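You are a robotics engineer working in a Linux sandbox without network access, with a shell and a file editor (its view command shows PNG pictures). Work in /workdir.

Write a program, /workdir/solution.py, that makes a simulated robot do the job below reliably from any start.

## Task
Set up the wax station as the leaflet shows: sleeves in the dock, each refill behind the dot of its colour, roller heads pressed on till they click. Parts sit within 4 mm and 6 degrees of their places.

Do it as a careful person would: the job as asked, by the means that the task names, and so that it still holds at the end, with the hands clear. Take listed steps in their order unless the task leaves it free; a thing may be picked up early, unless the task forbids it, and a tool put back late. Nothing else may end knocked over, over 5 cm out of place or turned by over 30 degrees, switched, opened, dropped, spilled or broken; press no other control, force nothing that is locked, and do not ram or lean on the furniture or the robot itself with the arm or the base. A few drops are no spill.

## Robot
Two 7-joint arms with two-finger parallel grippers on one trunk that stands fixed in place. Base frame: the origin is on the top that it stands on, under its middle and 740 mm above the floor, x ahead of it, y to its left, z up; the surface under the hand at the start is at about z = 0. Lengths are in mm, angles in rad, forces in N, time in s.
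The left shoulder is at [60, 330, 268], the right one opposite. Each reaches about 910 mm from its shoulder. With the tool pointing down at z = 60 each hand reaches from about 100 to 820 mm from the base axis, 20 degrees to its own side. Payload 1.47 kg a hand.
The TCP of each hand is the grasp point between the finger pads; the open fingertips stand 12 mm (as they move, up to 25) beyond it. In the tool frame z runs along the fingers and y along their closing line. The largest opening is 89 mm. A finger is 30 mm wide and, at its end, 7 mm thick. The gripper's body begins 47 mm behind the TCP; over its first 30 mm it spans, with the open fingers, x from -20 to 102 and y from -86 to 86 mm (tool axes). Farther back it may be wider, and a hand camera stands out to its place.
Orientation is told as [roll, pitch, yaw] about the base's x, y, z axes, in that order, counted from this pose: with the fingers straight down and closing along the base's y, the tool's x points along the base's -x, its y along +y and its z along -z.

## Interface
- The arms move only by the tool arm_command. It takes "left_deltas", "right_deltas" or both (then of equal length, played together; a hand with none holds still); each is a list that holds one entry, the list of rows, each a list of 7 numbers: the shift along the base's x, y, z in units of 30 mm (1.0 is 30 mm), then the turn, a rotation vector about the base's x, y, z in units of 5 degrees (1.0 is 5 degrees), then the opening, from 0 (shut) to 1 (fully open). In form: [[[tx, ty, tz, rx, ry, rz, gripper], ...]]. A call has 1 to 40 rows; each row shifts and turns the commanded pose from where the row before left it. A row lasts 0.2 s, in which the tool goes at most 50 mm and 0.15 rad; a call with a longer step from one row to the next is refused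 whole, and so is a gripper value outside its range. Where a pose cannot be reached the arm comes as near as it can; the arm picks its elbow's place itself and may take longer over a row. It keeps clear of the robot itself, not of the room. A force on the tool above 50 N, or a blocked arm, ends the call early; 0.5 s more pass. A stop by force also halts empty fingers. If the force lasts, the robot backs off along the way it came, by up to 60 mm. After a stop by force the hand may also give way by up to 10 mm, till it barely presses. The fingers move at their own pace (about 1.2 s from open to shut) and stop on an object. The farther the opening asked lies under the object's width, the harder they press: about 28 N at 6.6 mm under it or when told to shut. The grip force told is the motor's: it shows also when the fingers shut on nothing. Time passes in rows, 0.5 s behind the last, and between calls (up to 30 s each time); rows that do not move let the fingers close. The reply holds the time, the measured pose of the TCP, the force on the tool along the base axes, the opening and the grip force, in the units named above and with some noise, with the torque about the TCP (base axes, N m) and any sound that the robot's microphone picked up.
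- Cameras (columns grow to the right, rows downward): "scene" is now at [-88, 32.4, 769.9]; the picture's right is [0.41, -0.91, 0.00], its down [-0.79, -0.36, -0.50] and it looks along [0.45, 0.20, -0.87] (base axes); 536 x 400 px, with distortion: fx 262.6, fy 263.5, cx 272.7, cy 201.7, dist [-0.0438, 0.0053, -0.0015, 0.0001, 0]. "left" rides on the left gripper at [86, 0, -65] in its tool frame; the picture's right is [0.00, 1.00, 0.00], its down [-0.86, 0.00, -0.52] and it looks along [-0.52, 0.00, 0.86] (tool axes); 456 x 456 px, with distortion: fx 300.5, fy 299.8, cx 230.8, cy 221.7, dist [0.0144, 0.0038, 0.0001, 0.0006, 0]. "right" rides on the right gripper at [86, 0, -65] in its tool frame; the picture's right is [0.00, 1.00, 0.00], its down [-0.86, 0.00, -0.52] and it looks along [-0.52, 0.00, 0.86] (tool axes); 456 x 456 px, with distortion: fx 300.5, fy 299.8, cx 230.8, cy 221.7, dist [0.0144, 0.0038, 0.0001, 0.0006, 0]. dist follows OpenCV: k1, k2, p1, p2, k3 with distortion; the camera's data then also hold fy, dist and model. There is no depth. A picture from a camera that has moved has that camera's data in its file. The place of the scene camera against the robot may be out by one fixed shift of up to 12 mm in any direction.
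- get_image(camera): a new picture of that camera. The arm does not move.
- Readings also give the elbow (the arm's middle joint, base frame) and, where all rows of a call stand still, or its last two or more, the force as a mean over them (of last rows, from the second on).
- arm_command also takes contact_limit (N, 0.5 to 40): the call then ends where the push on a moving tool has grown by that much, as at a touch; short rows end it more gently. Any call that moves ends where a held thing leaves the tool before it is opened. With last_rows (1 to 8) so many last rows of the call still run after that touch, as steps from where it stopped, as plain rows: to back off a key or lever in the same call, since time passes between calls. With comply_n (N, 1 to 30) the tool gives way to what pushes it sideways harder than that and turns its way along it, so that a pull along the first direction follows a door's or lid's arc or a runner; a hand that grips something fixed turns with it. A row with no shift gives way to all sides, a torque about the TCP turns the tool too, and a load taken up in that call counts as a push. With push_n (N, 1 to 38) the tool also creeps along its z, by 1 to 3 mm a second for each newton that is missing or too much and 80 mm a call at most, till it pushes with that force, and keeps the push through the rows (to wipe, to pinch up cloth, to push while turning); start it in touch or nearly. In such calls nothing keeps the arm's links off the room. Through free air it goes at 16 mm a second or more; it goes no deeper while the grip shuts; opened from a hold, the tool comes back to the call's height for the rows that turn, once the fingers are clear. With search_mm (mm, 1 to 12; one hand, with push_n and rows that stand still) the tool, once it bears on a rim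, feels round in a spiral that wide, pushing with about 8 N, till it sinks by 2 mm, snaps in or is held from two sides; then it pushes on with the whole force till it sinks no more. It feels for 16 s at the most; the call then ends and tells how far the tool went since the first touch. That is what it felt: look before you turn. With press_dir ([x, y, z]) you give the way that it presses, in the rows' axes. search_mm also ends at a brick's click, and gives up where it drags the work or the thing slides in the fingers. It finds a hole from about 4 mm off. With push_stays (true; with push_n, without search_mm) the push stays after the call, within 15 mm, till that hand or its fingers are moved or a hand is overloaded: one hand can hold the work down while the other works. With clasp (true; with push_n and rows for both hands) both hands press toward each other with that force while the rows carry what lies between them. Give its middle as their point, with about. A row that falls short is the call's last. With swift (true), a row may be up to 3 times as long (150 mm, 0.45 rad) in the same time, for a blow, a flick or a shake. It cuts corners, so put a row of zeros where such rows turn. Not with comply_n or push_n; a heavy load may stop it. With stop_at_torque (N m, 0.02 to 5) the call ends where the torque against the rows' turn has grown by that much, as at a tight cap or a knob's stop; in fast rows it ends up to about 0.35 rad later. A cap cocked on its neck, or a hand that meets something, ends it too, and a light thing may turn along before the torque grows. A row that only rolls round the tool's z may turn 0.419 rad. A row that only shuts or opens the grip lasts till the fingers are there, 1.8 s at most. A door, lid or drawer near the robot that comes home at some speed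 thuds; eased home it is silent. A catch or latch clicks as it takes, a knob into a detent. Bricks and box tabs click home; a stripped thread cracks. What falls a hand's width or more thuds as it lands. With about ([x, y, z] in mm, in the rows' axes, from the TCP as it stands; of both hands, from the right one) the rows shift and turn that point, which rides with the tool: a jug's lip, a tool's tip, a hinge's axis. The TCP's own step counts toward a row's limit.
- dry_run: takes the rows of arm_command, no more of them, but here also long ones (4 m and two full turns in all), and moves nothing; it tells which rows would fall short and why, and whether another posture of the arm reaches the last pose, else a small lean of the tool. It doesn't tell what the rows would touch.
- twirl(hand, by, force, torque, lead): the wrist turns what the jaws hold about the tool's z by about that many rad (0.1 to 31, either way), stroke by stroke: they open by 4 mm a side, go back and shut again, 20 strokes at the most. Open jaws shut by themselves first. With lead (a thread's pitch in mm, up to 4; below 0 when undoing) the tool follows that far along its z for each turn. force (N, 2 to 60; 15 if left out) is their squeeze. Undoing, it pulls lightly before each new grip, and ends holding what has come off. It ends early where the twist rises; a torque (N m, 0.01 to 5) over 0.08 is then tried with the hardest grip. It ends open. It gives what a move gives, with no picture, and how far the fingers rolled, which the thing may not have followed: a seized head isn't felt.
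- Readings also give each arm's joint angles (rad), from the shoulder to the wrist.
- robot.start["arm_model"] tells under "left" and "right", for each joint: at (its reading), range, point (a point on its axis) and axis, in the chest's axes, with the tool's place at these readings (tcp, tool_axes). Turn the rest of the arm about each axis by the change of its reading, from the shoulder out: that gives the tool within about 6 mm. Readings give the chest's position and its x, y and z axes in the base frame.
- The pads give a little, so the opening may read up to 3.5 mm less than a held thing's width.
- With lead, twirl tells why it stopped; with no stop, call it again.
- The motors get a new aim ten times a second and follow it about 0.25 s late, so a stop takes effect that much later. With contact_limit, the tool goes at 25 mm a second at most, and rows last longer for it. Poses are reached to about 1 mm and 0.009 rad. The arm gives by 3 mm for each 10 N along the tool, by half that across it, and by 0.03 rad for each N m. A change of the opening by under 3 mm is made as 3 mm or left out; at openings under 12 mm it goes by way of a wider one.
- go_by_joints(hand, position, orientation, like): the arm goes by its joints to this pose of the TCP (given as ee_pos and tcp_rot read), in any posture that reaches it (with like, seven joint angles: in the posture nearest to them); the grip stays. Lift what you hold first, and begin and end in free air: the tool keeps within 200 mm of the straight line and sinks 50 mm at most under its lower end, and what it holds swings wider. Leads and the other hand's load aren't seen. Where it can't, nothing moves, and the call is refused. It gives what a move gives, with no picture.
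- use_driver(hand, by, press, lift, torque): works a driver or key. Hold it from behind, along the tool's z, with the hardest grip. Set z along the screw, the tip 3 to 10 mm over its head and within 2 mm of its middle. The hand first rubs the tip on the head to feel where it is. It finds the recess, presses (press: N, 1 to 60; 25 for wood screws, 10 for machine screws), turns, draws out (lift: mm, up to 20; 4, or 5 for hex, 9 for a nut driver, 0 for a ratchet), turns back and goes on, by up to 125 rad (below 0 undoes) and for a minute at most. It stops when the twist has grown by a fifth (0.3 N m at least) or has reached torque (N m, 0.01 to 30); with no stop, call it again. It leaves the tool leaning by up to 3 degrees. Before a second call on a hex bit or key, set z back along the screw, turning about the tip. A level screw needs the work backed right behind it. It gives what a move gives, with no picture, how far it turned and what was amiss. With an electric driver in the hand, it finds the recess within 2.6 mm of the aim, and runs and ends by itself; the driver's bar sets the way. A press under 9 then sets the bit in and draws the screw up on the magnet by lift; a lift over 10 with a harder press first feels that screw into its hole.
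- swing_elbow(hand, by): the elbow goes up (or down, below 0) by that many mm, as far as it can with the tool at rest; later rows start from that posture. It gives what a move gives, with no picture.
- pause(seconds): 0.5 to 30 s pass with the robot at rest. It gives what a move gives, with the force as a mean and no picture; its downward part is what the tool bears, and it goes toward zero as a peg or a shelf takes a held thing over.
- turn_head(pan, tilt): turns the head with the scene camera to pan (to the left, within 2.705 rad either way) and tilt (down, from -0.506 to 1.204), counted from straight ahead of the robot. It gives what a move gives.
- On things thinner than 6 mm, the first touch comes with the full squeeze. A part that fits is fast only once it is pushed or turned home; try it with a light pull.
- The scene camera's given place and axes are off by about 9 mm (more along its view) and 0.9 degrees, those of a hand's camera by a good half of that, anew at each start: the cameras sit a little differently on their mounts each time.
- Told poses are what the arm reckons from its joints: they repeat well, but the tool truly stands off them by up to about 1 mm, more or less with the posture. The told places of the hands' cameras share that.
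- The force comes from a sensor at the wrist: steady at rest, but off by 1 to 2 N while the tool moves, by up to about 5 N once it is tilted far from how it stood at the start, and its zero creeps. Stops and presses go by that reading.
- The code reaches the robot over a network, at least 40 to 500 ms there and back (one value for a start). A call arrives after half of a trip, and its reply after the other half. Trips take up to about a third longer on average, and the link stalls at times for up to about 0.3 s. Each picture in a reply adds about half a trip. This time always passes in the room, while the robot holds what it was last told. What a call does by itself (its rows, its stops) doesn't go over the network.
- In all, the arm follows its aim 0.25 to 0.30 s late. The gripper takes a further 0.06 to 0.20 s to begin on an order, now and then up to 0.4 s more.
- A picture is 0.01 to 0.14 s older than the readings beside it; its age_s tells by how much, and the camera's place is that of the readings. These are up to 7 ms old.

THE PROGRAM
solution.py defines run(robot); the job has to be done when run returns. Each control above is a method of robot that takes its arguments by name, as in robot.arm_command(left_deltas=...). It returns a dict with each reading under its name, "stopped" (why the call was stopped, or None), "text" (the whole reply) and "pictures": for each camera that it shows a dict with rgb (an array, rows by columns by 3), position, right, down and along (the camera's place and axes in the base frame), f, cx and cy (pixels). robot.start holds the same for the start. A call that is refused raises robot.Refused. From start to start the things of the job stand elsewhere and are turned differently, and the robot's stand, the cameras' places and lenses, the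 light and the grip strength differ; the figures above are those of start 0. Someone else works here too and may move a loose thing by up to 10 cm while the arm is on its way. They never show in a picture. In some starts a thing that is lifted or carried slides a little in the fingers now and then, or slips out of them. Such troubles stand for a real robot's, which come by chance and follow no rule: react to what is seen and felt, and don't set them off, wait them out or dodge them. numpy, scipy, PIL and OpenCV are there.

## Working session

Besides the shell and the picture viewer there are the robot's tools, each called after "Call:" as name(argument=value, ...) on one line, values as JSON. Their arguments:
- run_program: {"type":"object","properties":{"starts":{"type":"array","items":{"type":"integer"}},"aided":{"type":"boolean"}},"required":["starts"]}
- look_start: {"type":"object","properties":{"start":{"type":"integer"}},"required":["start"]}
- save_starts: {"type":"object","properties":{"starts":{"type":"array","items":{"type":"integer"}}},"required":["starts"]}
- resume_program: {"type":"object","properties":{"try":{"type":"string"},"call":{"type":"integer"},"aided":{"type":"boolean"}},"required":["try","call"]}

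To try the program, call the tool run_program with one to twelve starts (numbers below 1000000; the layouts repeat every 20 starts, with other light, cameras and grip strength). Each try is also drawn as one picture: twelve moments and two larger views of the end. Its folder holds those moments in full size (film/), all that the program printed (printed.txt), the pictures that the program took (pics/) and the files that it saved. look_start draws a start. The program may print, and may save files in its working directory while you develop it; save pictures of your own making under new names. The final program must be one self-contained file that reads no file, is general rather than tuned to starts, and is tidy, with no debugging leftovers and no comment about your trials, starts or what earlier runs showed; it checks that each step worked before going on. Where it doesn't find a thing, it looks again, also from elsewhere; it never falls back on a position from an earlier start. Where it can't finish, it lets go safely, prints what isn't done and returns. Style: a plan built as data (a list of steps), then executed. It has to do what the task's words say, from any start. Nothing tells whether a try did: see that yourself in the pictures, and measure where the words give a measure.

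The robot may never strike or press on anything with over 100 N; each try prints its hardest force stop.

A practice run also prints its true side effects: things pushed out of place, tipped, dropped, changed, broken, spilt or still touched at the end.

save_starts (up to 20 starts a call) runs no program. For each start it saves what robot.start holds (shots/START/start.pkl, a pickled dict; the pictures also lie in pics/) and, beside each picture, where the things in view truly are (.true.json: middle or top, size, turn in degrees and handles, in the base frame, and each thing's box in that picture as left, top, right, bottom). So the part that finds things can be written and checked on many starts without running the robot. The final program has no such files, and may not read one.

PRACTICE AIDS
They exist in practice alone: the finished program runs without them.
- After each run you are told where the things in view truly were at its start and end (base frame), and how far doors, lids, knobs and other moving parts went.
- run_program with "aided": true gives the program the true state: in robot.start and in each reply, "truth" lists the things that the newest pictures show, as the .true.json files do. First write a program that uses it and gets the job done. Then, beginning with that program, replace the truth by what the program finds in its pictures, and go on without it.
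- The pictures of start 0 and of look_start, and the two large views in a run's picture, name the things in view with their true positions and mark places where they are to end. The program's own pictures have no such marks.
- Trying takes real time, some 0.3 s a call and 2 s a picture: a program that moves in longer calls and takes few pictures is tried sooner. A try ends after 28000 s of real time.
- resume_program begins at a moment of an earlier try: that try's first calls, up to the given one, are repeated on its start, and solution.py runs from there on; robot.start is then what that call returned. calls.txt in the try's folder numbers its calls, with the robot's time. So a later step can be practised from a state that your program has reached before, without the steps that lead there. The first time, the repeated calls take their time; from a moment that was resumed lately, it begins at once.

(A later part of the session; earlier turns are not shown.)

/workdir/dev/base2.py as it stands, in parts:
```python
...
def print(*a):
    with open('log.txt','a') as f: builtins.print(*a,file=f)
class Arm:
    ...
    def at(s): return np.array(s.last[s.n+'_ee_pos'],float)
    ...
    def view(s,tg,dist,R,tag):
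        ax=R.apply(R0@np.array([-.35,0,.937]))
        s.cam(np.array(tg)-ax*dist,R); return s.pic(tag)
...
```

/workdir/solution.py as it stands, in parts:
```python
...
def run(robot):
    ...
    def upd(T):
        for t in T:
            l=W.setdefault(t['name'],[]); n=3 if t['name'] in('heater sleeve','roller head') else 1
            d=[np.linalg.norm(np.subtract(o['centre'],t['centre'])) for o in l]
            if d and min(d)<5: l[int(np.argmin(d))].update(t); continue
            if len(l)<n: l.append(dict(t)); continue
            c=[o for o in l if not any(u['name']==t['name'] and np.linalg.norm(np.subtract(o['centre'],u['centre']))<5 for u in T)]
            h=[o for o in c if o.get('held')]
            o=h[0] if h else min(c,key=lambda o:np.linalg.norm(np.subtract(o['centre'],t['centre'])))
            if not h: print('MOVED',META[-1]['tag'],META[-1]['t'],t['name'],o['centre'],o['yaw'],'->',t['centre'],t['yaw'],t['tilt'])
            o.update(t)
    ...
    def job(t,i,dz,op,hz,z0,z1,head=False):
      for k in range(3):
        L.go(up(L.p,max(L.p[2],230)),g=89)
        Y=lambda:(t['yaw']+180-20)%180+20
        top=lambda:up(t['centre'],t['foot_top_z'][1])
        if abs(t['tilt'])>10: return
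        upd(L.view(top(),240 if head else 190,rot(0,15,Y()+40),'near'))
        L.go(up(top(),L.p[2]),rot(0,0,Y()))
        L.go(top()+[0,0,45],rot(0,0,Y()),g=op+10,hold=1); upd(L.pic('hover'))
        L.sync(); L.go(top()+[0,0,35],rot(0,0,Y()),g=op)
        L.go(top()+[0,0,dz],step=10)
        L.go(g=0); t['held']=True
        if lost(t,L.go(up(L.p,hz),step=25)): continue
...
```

```bash
cd /workdir; cat > dev/data.py <<'EOF'
import json,glob,cv2,numpy as np
np.set_printoptions(suppress=True,precision=2,linewidth=200)
def loadpic(p):
    d=json.load(open(p[:-4]+'.json')); d={k:(np.array(v) if isinstance(v,list) else v) for k,v in d.items()}
    d['rgb']=cv2.imread(p)[...,::-1].copy(); d['file']=p; return d
def load(run,tags=None):
    M=json.load(open(f'{run}/meta.json')); P=sorted(glob.glob(f'{run}/pics/*.png'),key=lambda p:int(p.split('/')[-1].split('_')[0]))[3:]
    out=[]
    for m,p in zip(M,P):
        if tags is None or m['tag'] in tags:
            m['pic']=loadpic(p); out.append(m)
    return out
RUNS=['runs/006_start0']+sorted(glob.glob('runs/007_*'),key=lambda s:int(s.split('start')[1]))
EOF
cat > dev/cal0.py <<'EOF'
import sys; sys.path.insert(0,'dev')
from data import *
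from scipy.spatial.transform import Rotation as Rot
from scipy.optimize import least_squares
from scipy.ndimage import map_coordinates
def campose(p,m):
    R=np.array([p['right'],p['down'],p['along']]).T
    return p['position']+R@m[:3], R@Rot.from_rotvec(m[3:6]).as_matrix()
def proj(p,m,P):
    c,R=campose(p,m); q=(P-c)@R; x,y=q[...,0]/q[...,2],q[...,1]/q[...,2]
    k1,k2,p1,p2,k3=p['dist']; r=x*x+y*y; g=1+k1*r+k2*r*r
    s=1+(m[6] if len(m)>6 else 0)
    return np.stack([s*p['f']*(x*g+2*p1*x*y+p2*(r+2*x*x))+p['cx'],s*p['fy']*(y*g+p1*(r+2*y*y)+2*p2*x*y)+p['cy']],-1)
def samp(im,uv):
    return cv2.remap(im.astype(np.float32),uv[...,0].astype(np.float32),uv[...,1].astype(np.float32),cv2.INTER_CUBIC)
def dots(d,pitch=78,z=46):
    return np.array([d[0],d[1],z])+Rot.from_euler('z',d[2]).apply([[-29,y,0] for y in (pitch,0,-pitch)])
def finddot(p,m,P):
    g=np.arange(-24,24.01,.4); X,Y=np.meshgrid(g,g); im=samp(p['rgb'],proj(p,m,P+np.stack([X,Y,0*X],-1)))
    l=np.log(np.maximum(im,0)+8); l-=l.mean(2,keepdims=True)
    r=np.hypot(*np.meshgrid(*[np.arange(-12,12.01,.4)]*2)); k=(r<8)/(r<8).sum()-((r>=8)&(r<10.5))/((r>=8)&(r<10.5)).sum()
    s=np.linalg.norm(cv2.filter2D(l,-1,k.astype(np.float32)),axis=2); s[np.hypot(X,Y)>15]=0
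    i=np.unravel_index(s.argmax(),s.shape); c=P+[X[i],Y[i],0]
    a=np.linspace(0,2*np.pi,40,endpoint=False); u=np.stack([np.cos(a),np.sin(a),0*a],-1); rr=np.arange(5,11,.1)
    pr=samp(cv2.GaussianBlur(p['rgb'].astype(np.float32),(0,0),.8),proj(p,m,c+u[:,None]*rr[None,:,None])); gr=np.linalg.norm(pr[:,4:]-pr[:,:-4],axis=2); e=rr[2:-2][gr.argmax(1)]
    f=least_squares(lambda q:u[:,:2]@q[:2]+q[2]-e,[0,0,8],loss='cauchy',f_scale=.2)
    return proj(p,m,c+[*f.x[:2],0]),f.x[2],np.median(abs(f.fun))
def calib(run,free=False,verbose=True):
    M=load(run,['calib']); t=[t for t in M[0]['truth'] if 'dock' in t['name']][0]
    d0=np.array([*t['centre'][:2],np.radians(t['yaw']+90)]); q=np.r_[d0,np.zeros(7),78,46]
    for it in range(2):
        O=[(m['pic'],i,*finddot(m['pic'],q[3:10],P)) for m in M for i,P in enumerate(dots(q[:3]))]
        O=[o for o in O if o[4]<.2 and abs(o[3]-8)<.6]
        w=.01 if free else 100
        f=least_squares(lambda q:np.r_[np.ravel([proj(o[0],q[3:10],dots(q[:3],*q[10:])[o[1]])-o[2] for o in O]),q[3:6]/50,w*q[9]*100,w*(q[10]-78),w*(q[11]-46)],q,loss='soft_l1',x_scale='jac'); q=f.x
    if verbose: print(run[-7:],len(O),'rms %.2f'%np.sqrt(np.mean(f.fun**2)),'dock',np.r_[q[:2]-d0[:2],np.degrees(q[2]-d0[2])],'t',q[3:6],'r',np.degrees(q[6:9]),np.r_[q[9]*100,q[10:]],'rad %.2f'%np.mean([o[3] for o in O]))
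    return q
if __name__=='__main__':
    import pickle
    pickle.dump({r:calib(r) for r in RUNS},open('dev/cal.pkl','wb'))
    for r in RUNS: calib(r,True)
EOF
python3 dev/cal0.py
```

```text
_start0 14 rms 0.15 dock [ 0.52  0.2  -1.47] t [7.55 0.65 1.98] r [ 0.42 -0.73  1.38] [ 0. 78. 46.] rad 7.85
_start1 14 rms 0.13 dock [0.04 0.36 0.64] t [-2.58  3.96 -0.71] r [-0.51  0.42 -1.01] [ 0. 78. 46.] rad 7.89
_start2 14 rms 0.17 dock [ 0.15 -0.66 -0.21] t [-6.75  2.87  7.09] r [-0.26  0.01 -0.28] [ 0. 78. 46.] rad 7.88
_start3 15 rms 0.11 dock [0.67 0.76 0.41] t [-4.3  -4.21  7.34] r [ 0.18  0.45 -0.2 ] [-0. 78. 46.] rad 7.92
_start4 15 rms 0.12 dock [-0.57  0.16  0.57] t [-1.88 -0.38  0.73] r [ 0.14 -0.41 -0.43] [ 0. 78. 46.] rad 7.92
_start7 14 rms 0.21 dock [ 0.23  0.26 -0.23] t [2.29 2.03 0.17] r [ 0.33 -0.24  0.13] [-0. 78. 46.] rad 7.81
start10 15 rms 0.12 dock [-0.29 -0.53  1.11] t [ 0.   -0.3   5.39] r [-0.39  0.11 -0.62] [ 0. 78. 46.] rad 7.96
start11 14 rms 0.16 dock [0.04 0.26 1.44] t [1.75 0.14 5.2 ] r [-0.12  0.53 -1.15] [ 0. 78. 46.] rad 7.85
start12 13 rms 0.09 dock [-0.4   0.09 -0.46] t [5.77 1.49 1.93] r [-0.07 -0.22  0.12] [-0. 78. 46.] rad 7.83
start14 13 rms 0.16 dock [ 0.95  0.69 -0.58] t [0.58 1.9  4.31] r [ 0.31 -0.01  0.26] [-0. 78. 46.] rad 7.80
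start16 14 rms 0.12 dock [-0.27 -0.89 -1.04] t [-4.8   0.09  2.9 ] r [-0.03 -0.62  1.74] [-0. 78. 46.] rad 7.81
start17 15 rms 0.27 dock [0.87 0.38 1.13] t [-4.59  3.56 -7.52] r [ 0.48 -0.06 -0.48] [-0. 78. 46.] rad 7.90
start18 14 rms 0.12 dock [-0.21 -0.18 -0.81] t [5.03 2.25 6.87] r [-0.02  0.29  0.7 ] [ 0. 78. 46.] rad 7.82
_start0 14 rms 0.13 dock [ 0.36  0.16 -1.34] t [7.51 0.44 0.54] r [ 0.31 -0.67  1.25] [-0.3  78.8  45.59] rad 7.88
_start1 14 rms 0.10 dock [0.29 0.18 0.56] t [-2.76  3.59  0.41] r [-0.37  0.45 -0.91] [ 1.53 76.66 45.82] rad 7.69
_start2 14 rms 0.12 dock [ 0.15 -0.74 -0.41] t [-6.92  2.64  6.58] r [-0.26  0.   -0.07] [ 0.49 77.99 45.53] rad 7.85
_start3 14 rms 0.09 dock [0.67 0.72 0.11] t [-4.01 -3.66  7.26] r [0.27 0.32 0.09] [-0.2  78.09 46.41] rad 7.99
_start4 15 rms 0.13 dock [-0.46  0.12  0.56] t [-1.79 -0.71  1.35] r [ 0.15 -0.43 -0.45] [ 0.65 77.39 45.81] rad 7.81
_start7 15 rms 0.15 dock [ 0.04  0.23 -0.31] t [ 2.36  0.57 -0.07] r [-0.02 -0.26  0.22] [-0.37 78.56 45.02] rad 7.80
start10 15 rms 0.12 dock [-0.4  -0.47  1.38] t [-0.    0.38  3.86] r [-0.34  0.16 -0.89] [-0.3  78.67 46.29] rad 8.00
start11 14 rms 0.12 dock [-0.15  0.36  1.19] t [1.56 1.6  2.68] r [ 0.03  0.52 -0.84] [-0.5  79.08 46.78] rad 7.94
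start12 14 rms 0.10 dock [-0.29  0.2  -0.01] t [5.57 0.52 2.92] r [-0.2  -0.09 -0.35] [ 0.3  77.49 45.67] rad 7.84
start14 14 rms 0.11 dock [ 0.96  0.74 -0.33] t [0.32 0.3  5.79] r [0.03 0.1  0.02] [-0.09 77.68 45.22] rad 7.72
start16 13 rms 0.11 dock [-0.24 -0.83 -0.66] t [-4.7   0.38  2.96] r [ 0.03 -0.57  1.34] [-0.   77.98 46.02] rad 7.86
start17 15 rms 0.14 dock [0.99 0.24 0.85] t [-4.4   1.1  -5.21] r [ 0.16 -0.15 -0.22] [ 0.54 77.23 44.31] rad 7.83
start18 13 rms 0.09 dock [-0.11 -0.33 -1.15] t [4.97 2.55 6.54] r [0.12 0.23 1.03] [ 0.89 77.59 45.84] rad 7.76
```

```bash
cd /workdir; sed -i "s/M=load(run,\['calib'\]); t=\[t for t in M\[0\]/M=load(run,['calib'])+load(run,['survey'])[1:2]+load(run,['held','held2'])[:6]; t=[t for t in M[0]/; s/    for r in RUNS: calib(r,True)//; s/for i,P in enumerate(dots(q\[:3\]))\]/for i,P in enumerate(dots(q[:3])) if (abs(proj(m['pic'],q[3:10],P)-228)<205).all() and (it or m['tag']=='calib')]/; s/for it in range(2)/for it in range(3)/; s/loss='soft_l1'/loss='cauchy' if it else 'soft_l1'/" dev/cal0.py; python3 dev/cal0.py; cat > dev/geo.py <<'EOF'
import sys,pickle; sys.path.insert(0,'dev')
from cal0 import *
C=pickle.load(open('dev/cal.pkl','rb'))
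def crop(run,tag,k,half=115,cen=(228,250)):
    m=load(run,[tag])[k]; im=m['pic']['rgb'][cen[1]-half:cen[1]+half,cen[0]-half:cen[0]+half][::-1,::-1,::-1]
    im=np.clip(im*(250/np.percentile(im,99.7)),0,255).astype(np.uint8)
    return cv2.resize(im,(420,420),interpolation=cv2.INTER_CUBIC)
if __name__=='__main__':
    r=RUNS[2]
    rows=[[crop(r,'near',k,cen=(228,200)),crop(r,'hover',k,cen=(228,240)),crop(r,'held',k,170,(228,280)),crop(r,'held2',k,170,(228,200))] for k in (1,4,7)]
    cv2.imwrite('pics/a.png',np.vstack([np.hstack(x) for x in rows]))
EOF
python3 dev/geo.py
```

```text
_start0 23 rms 0.22 dock [0.5  0.52 0.2 ] t [ 7.19 -0.21  1.56] r [ 0.24 -0.33 -0.28] [-0. 78. 46.] rad 7.88
_start1 24 rms 0.18 dock [-0.02  0.31  0.3 ] t [-1.88  4.5  -0.7 ] r [-0.37  0.19 -0.69] [-0. 78. 46.] rad 7.87
_start2 22 rms 0.24 dock [ 0.14 -0.74 -0.57] t [-6.68  3.07  7.03] r [-0.21 -0.07  0.01] [-0. 78. 46.] rad 7.86
_start3 25 rms 0.14 dock [ 0.64  0.65 -0.04] t [-3.74 -3.91  7.25] r [0.26 0.23 0.19] [-0. 78. 46.] rad 7.94
_start4 24 rms 0.15 dock [-0.56  0.16  0.48] t [-1.86  0.22  0.77] r [ 0.29 -0.43 -0.38] [ 0. 78. 46.] rad 7.91
_start7 22 rms 0.17 dock [0.26 0.46 0.31] t [2.12 1.71 0.38] r [ 0.26 -0.08 -0.38] [-0. 78. 46.] rad 7.81
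start10 28 rms 0.16 dock [-0.37 -0.71  0.34] t [ 0.69 -0.24  5.15] r [-0.38 -0.21  0.07] [-0. 78. 46.] rad 7.95
start11 23 rms 0.19 dock [ 0.01 -0.1   0.08] t [1.86 0.63 5.26] r [0.02 0.23 0.21] [ 0. 78. 46.] rad 7.84
start12 25 rms 0.16 dock [-0.45  0.13 -0.41] t [5.7  1.7  1.99] r [ 0.   -0.18  0.06] [ 0. 78. 46.] rad 7.85
start14 27 rms 0.21 dock [ 0.88  0.71 -0.41] t [0.91 1.28 4.26] r [ 0.17 -0.06  0.04] [-0. 78. 46.] rad 7.79
start16 21 rms 0.18 dock [-0.21 -0.6   0.19] t [-5.23  0.37  2.72] r [-0.01 -0.28  0.52] [-0. 78. 46.] rad 7.83
start17 24 rms 0.26 dock [0.89 0.18 0.42] t [-4.57  2.98 -7.69] r [ 0.34 -0.2   0.18] [-0. 78. 46.] rad 7.91
start18 23 rms 0.18 dock [-0.21 -0.05 -0.3 ] t [4.78 3.01 6.82] r [0.18 0.46 0.23] [ 0. 78. 46.] rad 7.82
```

View /workdir/pics/a.png

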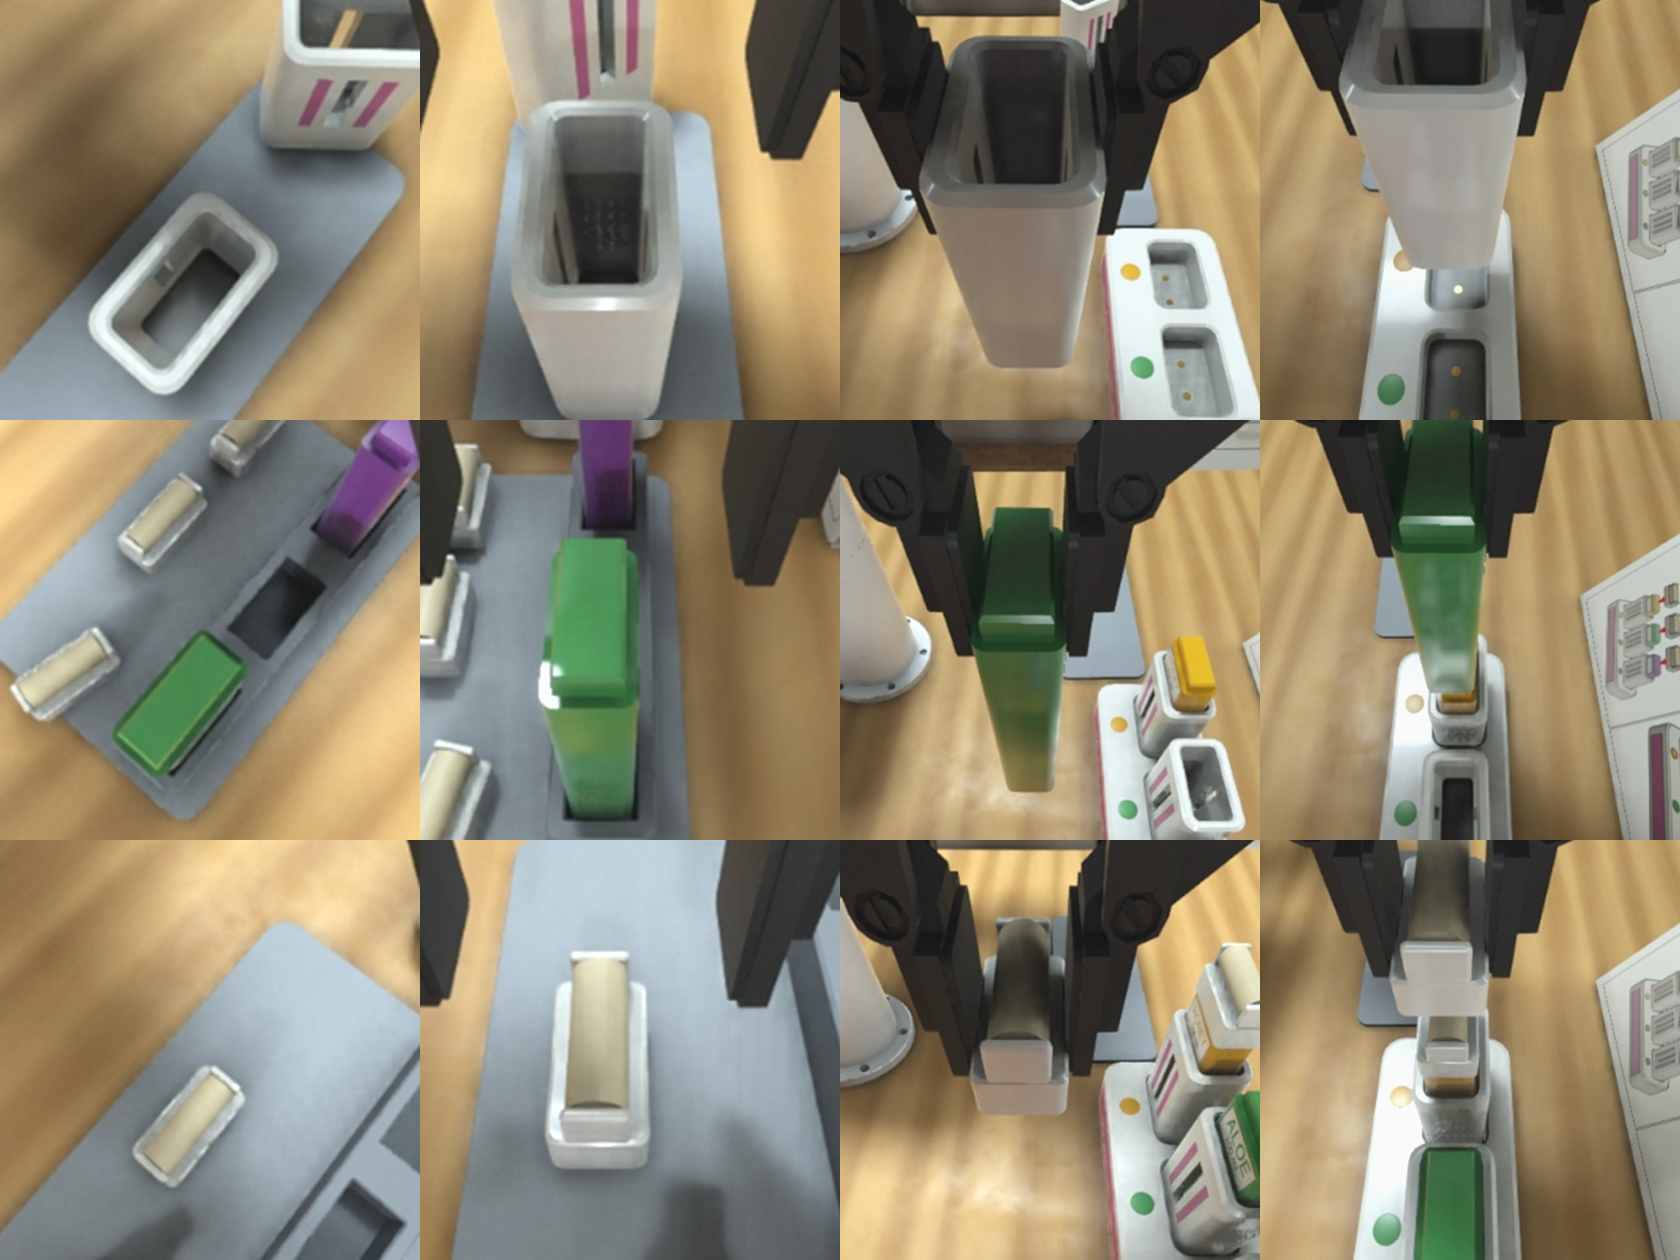

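```bash
cd /workdir; mkdir -p src; cat > src/a_head.py <<'EOF'
"""Sets up the wax station: sleeves into the dock, refills behind their dots, heads clicked on.

The left arm does the work. Things are found by fitting their shapes to the edges in the pictures
of its hand camera, whose mount is first calibrated on the dock's dots. Lengths are in mm.
"""
import itertools
from dataclasses import dataclass, field

import cv2
import numpy as np
from scipy.optimize import least_squares
from scipy.spatial import ConvexHull
from scipy.spatial.transform import Rotation

DEG = np.pi / 180
UP = np.array([0.0, 0.0, 1.0])


# ---------------------------------------------------------------- geometry

def frame(at=(0, 0, 0), yaw=0.0, pitch=0.0, roll=0.0):
    pose = np.eye(4)
    pose[:3, :3] = Rotation.from_euler("xyz", [roll, pitch, yaw]).as_matrix()
    pose[:3, 3] = at
    return pose


def apply(pose, points):
    return np.asarray(points, float) @ pose[:3, :3].T + pose[:3, 3]


def inverse(pose):
    return np.linalg.inv(pose)


def heading(vector):
    return np.arctan2(vector[1], vector[0])


def wrap(angle, period=2 * np.pi):
    return (angle + period / 2) % period - period / 2


def at_height(point, z):
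    return np.array([point[0], point[1], z], float)


def norm(vectors):
    return np.linalg.norm(vectors, axis=-1)


def ring(length, width, radius=0.0, z=0.0, at=(0.0, 0.0)):
    """The corners of a level rectangle with rounded corners."""
    points = []
    for k, (sx, sy) in enumerate(((1, 1), (-1, 1), (-1, -1), (1, -1))):
        for a in (k + np.linspace(0, 1, 4 if radius else 1)) * np.pi / 2:
            points.append([at[0] + sx * (length / 2 - radius) + radius * np.cos(a),
                           at[1] + sy * (width / 2 - radius) + radius * np.sin(a), z])
    return np.array(points)


class Solid:
    """A convex body spanned by rings of points."""

    def __init__(self, *rings):
        points = np.unique(np.vstack(rings).round(6), axis=0)
        hull = ConvexHull(points)
        self.low, self.high = points.min(0), points.max(0)
        self.planes = np.unique(hull.equations.round(4), axis=0)
        normal = hull.equations[:, :3]
        pairs = [(a, b) for a, others in enumerate(hull.neighbors) for b in others
                 if a < b and normal[a] @ normal[b] < 0.999]
        self.edges = np.array([points[np.intersect1d(*hull.simplices[[a, b]])] for a, b in pairs])
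        self.sides = normal[np.array(pairs)]

    def outline(self, eye):
        """The silhouette and the sharp creases as seen from a point."""
        facing = np.einsum("ijk,ik->ij", self.sides, eye - self.edges[:, 0]) > 0
        sharp = np.sum(self.sides[:, 0] * self.sides[:, 1], axis=1) < 0.5
        return self.edges[(facing[:, 0] != facing[:, 1]) | (sharp & facing.any(1))]

    def hides(self, eye, points, margin):
        """Which of the points this body, grown by a margin, hides from the eye."""
        start = self.planes[:, :3] @ eye + self.planes[:, 3] - margin
        rate = (points - eye) @ self.planes[:, :3].T
        rate[np.abs(rate) < 1e-9] = 1e-9
        cut = -start / rate
        return np.where(rate < 0, cut, 0).max(1) < np.where(rate > 0, cut, 1).min(1).clip(max=1)

    def distance(self, points):
        """How far the points are outside at the least; below 0 inside."""
        return (points @ self.planes[:, :3].T + self.planes[:, 3]).max(-1)


def block(length, width, bottom, top, radius=0.0, bevel=0.0, foot=0.0, at=(0.0, 0.0)):
    """An upright block with rounded corners and a bevel at its top and at its foot."""
    levels = ((foot, bottom), (0, bottom + foot), (0, top - bevel), (bevel, top))
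    return Solid(*(ring(length - 2 * cut, width - 2 * cut, max(radius - cut, 0), z, at)
                   for cut, z in levels))


def print_on_faces(length, bottom, top, depth, x=0.0):
    """A rectangle on the front face and its like on the back face, each with its normal."""
    flat = ring(length, top - bottom, at=(x, (top + bottom) / 2))
    return [(flat[:, [0, 2, 1]] + [0, side * depth / 2, 0], np.array([0, side, 0]))
            for side in (-1, 1)]


EOF
cat > dev/geo2.py <<'EOF'
import sys,pickle; sys.path.insert(0,'dev')
from cal0 import *
exec(open('src/a_head.py').read())
C=pickle.load(open('dev/cal.pkl','rb'))
def tpose(t): return frame([*t['centre'][:2],t['foot_top_z'][0]],t['yaw']*DEG)
def plane(run,m,T,o,u,v,ur,vr,sc):
    a=np.arange(ur[0],ur[1],1/sc);b=np.arange(vr[1],vr[0],-1/sc);A,B=np.meshgrid(a,b)
    P=apply(T,np.array(o)+A[...,None]*u+B[...,None]*v); im=samp(m['pic']['rgb'],proj(m['pic'],C[run][3:10],P))[...,::-1]
    im=np.ascontiguousarray(np.clip(255*(np.maximum(im,0)/np.percentile(im,99.5))**.8,0,255).astype(np.uint8))
    for x in range(-200,201,5):
        c=int((x-ur[0])*sc); cv2.line(im,(c,0),(c,10 if x%10==0 else 5),(0,0,255))
        if x%20==0: cv2.putText(im,str(x),(c-10,22),0,.4,(0,0,255))
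        c=int((vr[1]-x)*sc); cv2.line(im,(0,c),(10 if x%10==0 else 5,c),(0,0,255))
        if x%10==0: cv2.putText(im,str(x),(12,c+4),0,.4,(0,0,255))
    for x in range(-200,201,10):
        for y in range(-200,201,10): cv2.circle(im,(int((x-ur[0])*sc),int((vr[1]-y)*sc)),1,(255,0,0))
    return im
if __name__=='__main__':
    r=RUNS[2]; M=load(r); X,Y,Z=np.eye(3)
    g=lambda tag,k:[m for m in M if m['tag']==tag][k]
    th=lambda m,n,k=0:tpose(sorted([t for t in m['truth'] if n in t['name']],key=lambda t:np.linalg.norm(np.subtract(t['centre'],m['pos'])))[k])
    tool=lambda m:frame(m['pos'],*m['rot'][::-1])@np.diag([-1,1,-1,1])
    I=[]
    m=g('final',0); I.append(plane(r,m,th(m,'heater sleeve'),[0,-19,0],X,Z,(-40,40),(25,105),5))
    I.append(plane(r,m,th(m,'aloe'),[0,-11.5,0],X,Z,(-40,40),(70,150),5))
    I.append(plane(r,m,th(m,'roller'),[0,-7,0],X,Z,(-30,30),(-15,45),400/60))
    m=g('hover',6); I.append(plane(r,m,th(m,'roller'),[25.5,0,0],Y,Z,(-25,25),(-10,40),8))
    m=g('near',5); I.append(plane(r,m,th(m,'refill board'),[0,0,30],X,Y,(-120,-20),(-10,90),4))
    m=g('held',7); I.append(plane(r,m,tool(m),[15,0,0],Y,-Z,(-10,70),(-30,50),5))
    m=g('near',7); I.append(plane(r,m,tool(m),[15,0,0],Y,-Z,(10,90),(-30,50),5))
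    m=[m for m in M if m['cam']=='left' and any('berry' in t['name'] and t['centre'][2]==66 for t in m['truth'])]; m=max(m,key=lambda m:m['pic']['position'][0]); print(m['pic']['position'])
    I.append(plane(r,m,th(m,'berry'),[0,11.5,0],X,Z,(-40,40),(50,130),5))
    I=[cv2.resize(i,(400,400)) for i in I]
    cv2.imwrite('pics/a.png',np.vstack([np.hstack(I[:4]),np.hstack(I[4:])]))
EOF
python3 dev/geo2.py
```

```text
[420.7 103.4 288.2]/workdir/dev/geo2.py:9: RuntimeWarning: invalid value encountered in divide
  im=np.ascontiguousarray(np.clip(255*(np.maximum(im,0)/np.percentile(im,99.5))**.8,0,255).astype(np.uint8))
/workdir/dev/geo2.py:9: RuntimeWarning: invalid value encountered in cast
  im=np.ascontiguousarray(np.clip(255*(np.maximum(im,0)/np.percentile(im,99.5))**.8,0,255).astype(np.uint8))
```

View /workdir/pics/a.png

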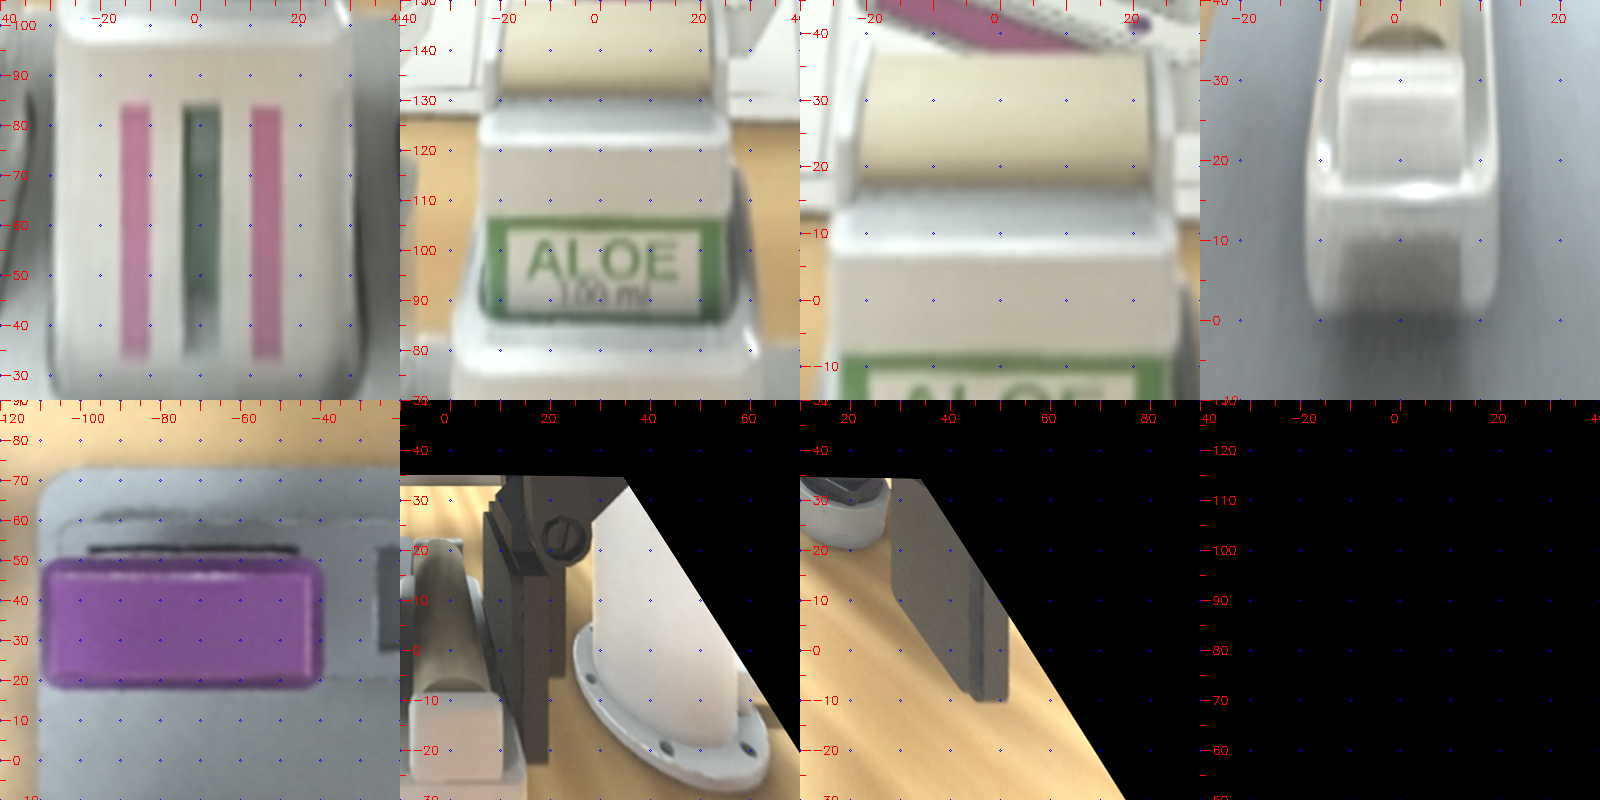

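```bash
cd /workdir; cat > src/b_shapes.py <<'EOF'
# ---------------------------------------------------------------- the things
# A thing's frame: origin under its middle, x along its long side, its front towards -y.

@dataclass
class Shape:
    size: tuple
    solids: list
    marks: list = field(default_factory=list)    # outlines on faces: (points, the face's normal)


BAY_X, BAY_Y, DOT_Y, DOT_RADIUS, DOCK_TOP = (-78, 0, 78), 8, -29, 8, 46
ROLLER = [np.array([[x, 7 * np.cos(a), 23 + 7 * np.sin(a)] for a in np.arange(20) * 18 * DEG])
          for x in (-21, 21)]
SHAPES = {
    "dock": Shape((250, 92, 46), [block(250, 92, 0, DOCK_TOP, radius=16, bevel=3)],
                  [(ring(66, 42, 9, DOCK_TOP - 1, (x, BAY_Y)), UP) for x in BAY_X]
                  + [(ring(16.4, 16.4, 8.2, DOCK_TOP, (x, DOT_Y)), UP) for x in BAY_X]),
    "sleeve": Shape((62, 38, 100), [block(62, 38, 0, 100, radius=8, bevel=1.5, foot=2)],
                    [(ring(51, 25, 4, 98.2), UP)]
                    + [m for x in (-13, 0, 13) for m in print_on_faces(6, 33, 84, 38, x)]),
    "refill": Shape((49, 23, 116), [block(49, 23, 0, 108, radius=4, bevel=1.5, foot=2),
                                    block(44, 18, 108, 116)],
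                    print_on_faces(38, 86, 104, 23)),
    "head": Shape((51, 25, 30), [block(51, 25, 0, 16, radius=4, bevel=1), Solid(*ROLLER)]
                  + [block(3, 15, 16, 29, at=(x, 0)) for x in (-23, 23)]),
    "rack": Shape((230, 150, 30), [block(230, 150, 0, 6, radius=12),
                                   block(212, 40, 6, 30, at=(0, 40))]),
    "leaflet": Shape((420, 193, 265), [Solid(ring(420, 193), ring(420, 1, z=265))]),
}
EOF
cat > src/c_view.py <<'EOF'


def hand_solids(gap):
    """The two fingers with their links, in the tool's frame."""
    tip, solids = fingertip(gap), []
    for side in (-1, 1):
        def slab(thickness, z, inner=gap / 2):
            return ring(30, thickness, z=z, at=(0, side * (inner + thickness / 2)))
        solids += [Solid(slab(7, tip), slab(7, tip - 18)),
                   Solid(slab(12, tip - 18), slab(12, tip - 39)),
                   Solid(slab(18, tip - 39), slab(75, -47, inner=10))]
    return solids


def fingertip(gap):
    """How far the fingertips stand beyond the TCP: they swing on links of 55 mm."""
    return np.sqrt(55 ** 2 - (gap / 2 - 9) ** 2) - 30.5


# ---------------------------------------------------------------- seeing

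def lookup(image, pixels):
    """The image's values at pixel places, 0 outside of it."""
    flat = pixels.reshape(-1, 2).astype(np.float32)
    rows = np.resize(flat, (len(flat) // 1000 + 1, 1000, 2))
    values = cv2.remap(image, rows, None, cv2.INTER_LINEAR).reshape(-1, *image.shape[2:])
    return values[:len(flat)].reshape(pixels.shape[:-1] + image.shape[2:])


class View:
    """A picture with its camera. The mount is the correction to the camera's told pose."""

    def __init__(self, picture, mount, tool=None, gap=0.0):
        self.picture, self.mount, self.tool = picture, mount, tool
        self.told = frame(picture["position"])
        self.told[:3, :3] = np.transpose([picture[k] for k in ("right", "down", "along")])
        self.fingers = [] if tool is None else [(s, tool) for s in hand_solids(gap)]
        rgb = cv2.GaussianBlur(np.asarray(picture["rgb"], np.float32), (0, 0), 0.7)
        self.rgb = rgb / max(float(np.percentile(rgb, 90)), 1)
        tone = np.log(self.rgb + 0.2)
        self.tone = tone - 0.5 * tone.mean(2, keepdims=True)

    @property
    def eye(self):
        return (self.told @ self.mount)[:3, 3]

    def project(self, points):
        p = self.picture
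        q = apply(inverse(self.told @ self.mount), points)
        depth = np.maximum(q[..., 2], 1)
        x, y = (q[..., 0] / depth).clip(-2, 2), (q[..., 1] / depth).clip(-2, 2)
        k1, k2, p1, p2, k3 = p.get("dist", np.zeros(5))
        r = x * x + y * y
        gain = 1 + r * (k1 + r * (k2 + r * k3))
        u = x * gain + 2 * p1 * x * y + p2 * (r + 2 * x * x)
        v = y * gain + 2 * p2 * x * y + p1 * (r + 2 * y * y)
        return np.stack([p["f"] * u + p["cx"], p.get("fy", p["f"]) * v + p["cy"]], -1)

    def sees(self, points, others=(), margin=2.0):
        """Which points are in the picture and not behind the fingers or the other things."""
        pixels = self.project(points)
        seen = ((pixels > 4) & (pixels < np.array(self.rgb.shape[1::-1]) - 5)).all(-1)
        bodies = self.fingers + [(s, t.pose) for t in others for s in t.shape.solids]
        for solid, pose in bodies:
            back = inverse(pose)
            seen[seen] = ~solid.hides(apply(back, self.eye), apply(back, points[seen]), margin)
        return seen


def visible_pieces(view, shape, pose, others):
    """The shape's visible edges cut into short pieces: their ends in the base frame."""
    eye = apply(inverse(pose), view.eye)
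    groups = [(solid.outline(eye), solid) for solid in shape.solids]
    for points, normal in shape.marks:
        if normal @ (eye - points[0]) > 0.2 * norm(eye - points[0]):
            groups.append((np.stack([points, np.roll(points, 1, 0)], 1), shape.solids[0]))
    spacing, pieces = 4 + shape.size[0] / 25, []
    for edges, owner in groups:
        length = norm(edges[:, 1] - edges[:, 0])
        count = np.where(length > 1.5, np.ceil(length / spacing), 0).astype(int)
        which = np.repeat(np.arange(len(edges)), count)
        place = np.arange(len(which)) - (np.cumsum(count) - count)[which]
        share = ((place[:, None] + [0, 1]) / count[which, None])[..., None]
        cut = edges[which, :1] * (1 - share) + edges[which, 1:] * share
        for solid in shape.solids:
            if solid is not owner:
                cut = cut[~solid.hides(eye, cut.mean(1), 0.2)]
        pieces.append(cut)
    pieces = apply(pose, np.vstack(pieces))
    return pieces[view.sees(pieces.mean(1), others)]


def find_edges(view, shape, pose, others, reach):
    """For each piece of edge: how it shifts (px) with the pose, the offsets (px) and strengths
    of the best picture edges within reach (mm) of it, its weight, and the pixels to a mm."""
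    pieces = visible_pieces(view, shape, pose, others)
    middle, ends = pieces.mean(1), view.project(pieces)
    along = ends[:, 1] - ends[:, 0]
    across = along[:, ::-1] * [1, -1] / (norm(along)[:, None] + 1e-9)
    scale = view.picture["f"] / norm(middle - view.eye)
    span = np.clip(reach * scale, 3, 24)
    steps = np.arange(-1 - span.max(initial=3), 1.1 + span.max(initial=3), 0.5)
    pixels = (ends[:, None, None, 0] + along[:, None, None] * np.linspace(0.1, 0.9, 5)[:, None, None]
              + across[:, None, None] * steps[:, None])
    profile = lookup(view.tone, pixels.clip(0, np.array(view.rgb.shape[1::-1]) - 1)).mean(1)
    slope = norm(profile[:, 2:] - profile[:, :-2])
    before, here, after = slope[:, :-2], slope[:, 1:-1], slope[:, 2:]
    offset = steps[2:-2] + 0.25 * (before - after) / np.minimum(before - 2 * here + after, -1e-9)
    peak = here * ((here > before) & (here >= after) & (np.abs(offset) < span[:, None]))
    best = np.argsort(-peak, 1)[:, :4]
    peak, offset = np.take_along_axis(peak, best, 1), np.take_along_axis(offset, best, 1)
    strength = peak ** 2 / (peak ** 2 + 0.015 ** 2) * np.sqrt(peak / (peak[:, :1] + 1e-9))
    shift = np.stack([np.sum((view.project(middle + d) - view.project(middle)) * across, 1)
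                      for d in np.eye(3) * 0.1], 1) / 0.1
    change = np.hstack([shift, np.cross(middle - apply(pose, UP * shape.size[2] / 2), shift)])
    return change, offset.clip(-99, 99), strength, np.minimum(norm(along) / 6, 1), scale


def nudged(pose, shape, step):
    """The pose shifted, and turned about the thing's middle, by a step of six numbers."""
    middle = apply(pose, UP * shape.size[2] / 2)
    move = frame(middle + step[:3])
    move[:3, :3] = Rotation.from_rotvec(step[3:]).as_matrix()
    return move @ frame(-middle) @ pose


def fit(views, shape, guess, play, others=(), reach=6.0, axes=np.eye(3)):
    """The pose near the guess that fits the pictures best, and the share of edges that agree.
    play: how far it may shift (mm) along and turn (degrees) about the axes."""
    basis = np.kron(np.diag([1, DEG]), axes) * play
    pose, total = guess, np.zeros(6)
    for wide in (reach, reach / 2, 1.5):
        found = [find_edges(view, shape, pose, others, wide) for view in views]
        change, offset, strength, weight, scale = map(np.concatenate, zip(*found))
        if weight.sum() < 8:
            return guess, 0.0
        change, step = change @ basis, np.zeros(6)
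        for share in np.geomspace(0.6, 0.15, 10):
            sigma = np.maximum(share * wide * scale, 0.7)
            miss = offset - (change @ step)[:, None]
            match = strength * np.exp(-0.5 * (miss / sigma[:, None]) ** 2)
            trust = match / (match.sum(1, keepdims=True) + 0.2) * (weight / sigma ** 2)[:, None]
            step = np.linalg.solve(change.T @ (change * trust.sum(1, keepdims=True)) + np.eye(6),
                                   change.T @ (trust * offset).sum(1) - total)
        total = total + step
        pose = nudged(guess, shape, basis @ total)
    return pose, float(match.max(1) @ weight / weight.sum())


EOF
cat > dev/lib.py <<'EOF'
import sys,pickle,glob,time; sys.path.insert(0,'dev')
from data import *
for f in sorted(glob.glob('src/[a-z]_*.py')): exec(compile(open(f).read(),f,'exec'))
C=pickle.load(open('dev/cal.pkl','rb'))
def mount_of(run):
    q=C[run]; m=frame(q[3:6]); m[:3,:3]=Rotation.from_rotvec(q[6:9]).as_matrix(); return m
def toolof(m): return frame(m['pos'],*m['rot'][::-1])@np.diag([-1.,1,-1,1])
def mkview(run,m): return View(m['pic'],mount_of(run),toolof(m),m['gap'])
class TT:
    def __init__(s,t):
        n=t['name']; s.t=t; s.name=n
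        s.kind='rack' if 'refill board' in n else None if 'board' in n else 'dock' if 'dock' in n else 'sleeve' if 'sleeve' in n else 'refill' if 'refill' in n else 'head' if 'head' in n else 'leaflet'
        s.shape=SHAPES.get(s.kind); s.pose=frame(np.array(t['centre'])-[0,0,t['size'][2]/2],t['yaw']*DEG)
def truths(m): return [t for t in map(TT,m['truth']) if t.kind]
def draw(view,shape,pose,others=(),size=400,pad=25,text=''):
    e=view.project(visible_pieces(view,shape,pose,others))
    if not len(e): return np.zeros((size,size,3),np.uint8)
    c=(e.reshape(-1,2).min(0)+e.reshape(-1,2).max(0))/2; h=np.ptp(e.reshape(-1,2),axis=0).max()/2+pad; s=size/2/h
    A=np.array([[-s,0,size/2+s*c[0]],[0,-s,size/2+s*c[1]]])
    im=cv2.warpAffine(np.ascontiguousarray(view.picture['rgb'][...,::-1]),A,(size,size),flags=cv2.INTER_CUBIC)
    im=np.clip(im*(250/np.percentile(im,99.5)),0,255).astype(np.uint8)
    for a,b in e@A[:,:2].T+A[:,2]:
        a,b=a*.75+b*.25,a*.25+b*.75
        cv2.line(im,tuple((a*16).astype(int)),tuple((b*16).astype(int)),(0,0,255),1,cv2.LINE_AA,4)
    cv2.putText(im,text,(3,14),0,.45,(0,255,255),1)
    return im
def sheet(I,cols,f='pics/a.png'):
    I=list(I)
    while len(I)%cols: I.append(I[0]*0)
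    cv2.imwrite(f,np.vstack([np.hstack(I[i:i+cols]) for i in range(0,len(I),cols)]))
EOF
cat > dev/t1.py <<'EOF'
exec(open('dev/lib.py').read())
rng=np.random.default_rng(0); R={}; I=[]; t0=time.time()
for run in RUNS:
    M=load(run,['near','hover'])
    for a,b in zip(M[::2],M[1::2]):
        T=truths(b); t=min(T,key=lambda t:norm(t.pose[:2,3]-b['pos'][:2]))
        if norm(t.pose[:2,3]-b['pos'][:2])>10: continue
        V=[mkview(run,a),mkview(run,b)]; O=[o for o in T if o is not t]
        for nm,vs,pl in (('both',V,(10,10,3,.01,.01,10)),('hover',V[1:],(10,10,.01,.01,.01,10)),('near',V[:1],(10,10,.01,.01,.01,10))):
            g=t.pose@frame([*rng.uniform(-3,3,2),0],rng.uniform(-5,5)*DEG)
            p,s=fit(vs,t.shape,g,pl,O); d=inverse(t.pose)@p
            e=toolof(b)[:3,:3].T@(p[:3,3]-t.pose[:3,3])
            R.setdefault((t.kind,nm),[]).append([e[0],e[1],d[2,3],heading(d[:,0])/DEG,s])
            if run==RUNS[2] and nm=='both' and len(R[t.kind,nm])%3!=1: I+=[draw(v,t.shape,p,O,pad=8) for v in V]
for k,v in R.items(): v=np.array(v); print(k,len(v),'mean',v.mean(0),'sd',v.std(0),'max',abs(v).max(0)[:4],'minscore %.2f'%v[:,4].min())
sheet(I[:12],4); print(time.time()-t0)
EOF
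python3 dev/t1.py
```

```text
('sleeve', 'both') 42 mean [-0.   -0.06 -0.11 -0.02  0.7 ] sd [0.39 0.32 0.22 0.27 0.04] max [1.05 0.94 0.55 0.61] minscore 0.58
('sleeve', 'hover') 42 mean [0.17 0.01 0.   0.18 0.71] sd [0.44 0.56 0.   1.33 0.05] max [1.23 2.79 0.   8.52] minscore 0.43
('sleeve', 'near') 42 mean [-0.06 -0.08 -0.   -0.05  0.72] sd [0.4  0.32 0.   0.26 0.05] max [1.12 0.75 0.   0.65] minscore 0.57
('refill', 'both') 42 mean [-0.24 -0.1  -1.37  0.26  0.66] sd [0.34 0.41 0.56 0.33 0.04] max [1.19 0.99 2.2  1.1 ] minscore 0.55
('refill', 'hover') 42 mean [ 0.54 -0.13 -0.    0.16  0.62] sd [0.64 0.53 0.   0.62 0.05] max [1.66 1.84 0.   2.4 ] minscore 0.49
('refill', 'near') 42 mean [-0.28 -0.23  0.    0.36  0.72] sd [0.35 0.44 0.   0.26 0.06] max [1.23 0.97 0.   1.17] minscore 0.55
('head', 'both') 37 mean [0.94 0.01 1.13 0.06 0.63] sd [0.39 0.45 0.33 0.21 0.03] max [1.73 1.   1.87 0.61] minscore 0.56
('head', 'hover') 37 mean [0.28 0.01 0.   0.04 0.57] sd [0.39 0.46 0.   0.23 0.05] max [1.11 1.04 0.   0.59] minscore 0.49
('head', 'near') 37 mean [0.45 0.08 0.   0.2  0.64] sd [0.51 0.44 0.   0.29 0.03] max [1.4  1.14 0.   0.87] minscore 0.57
8.178184986114502
```

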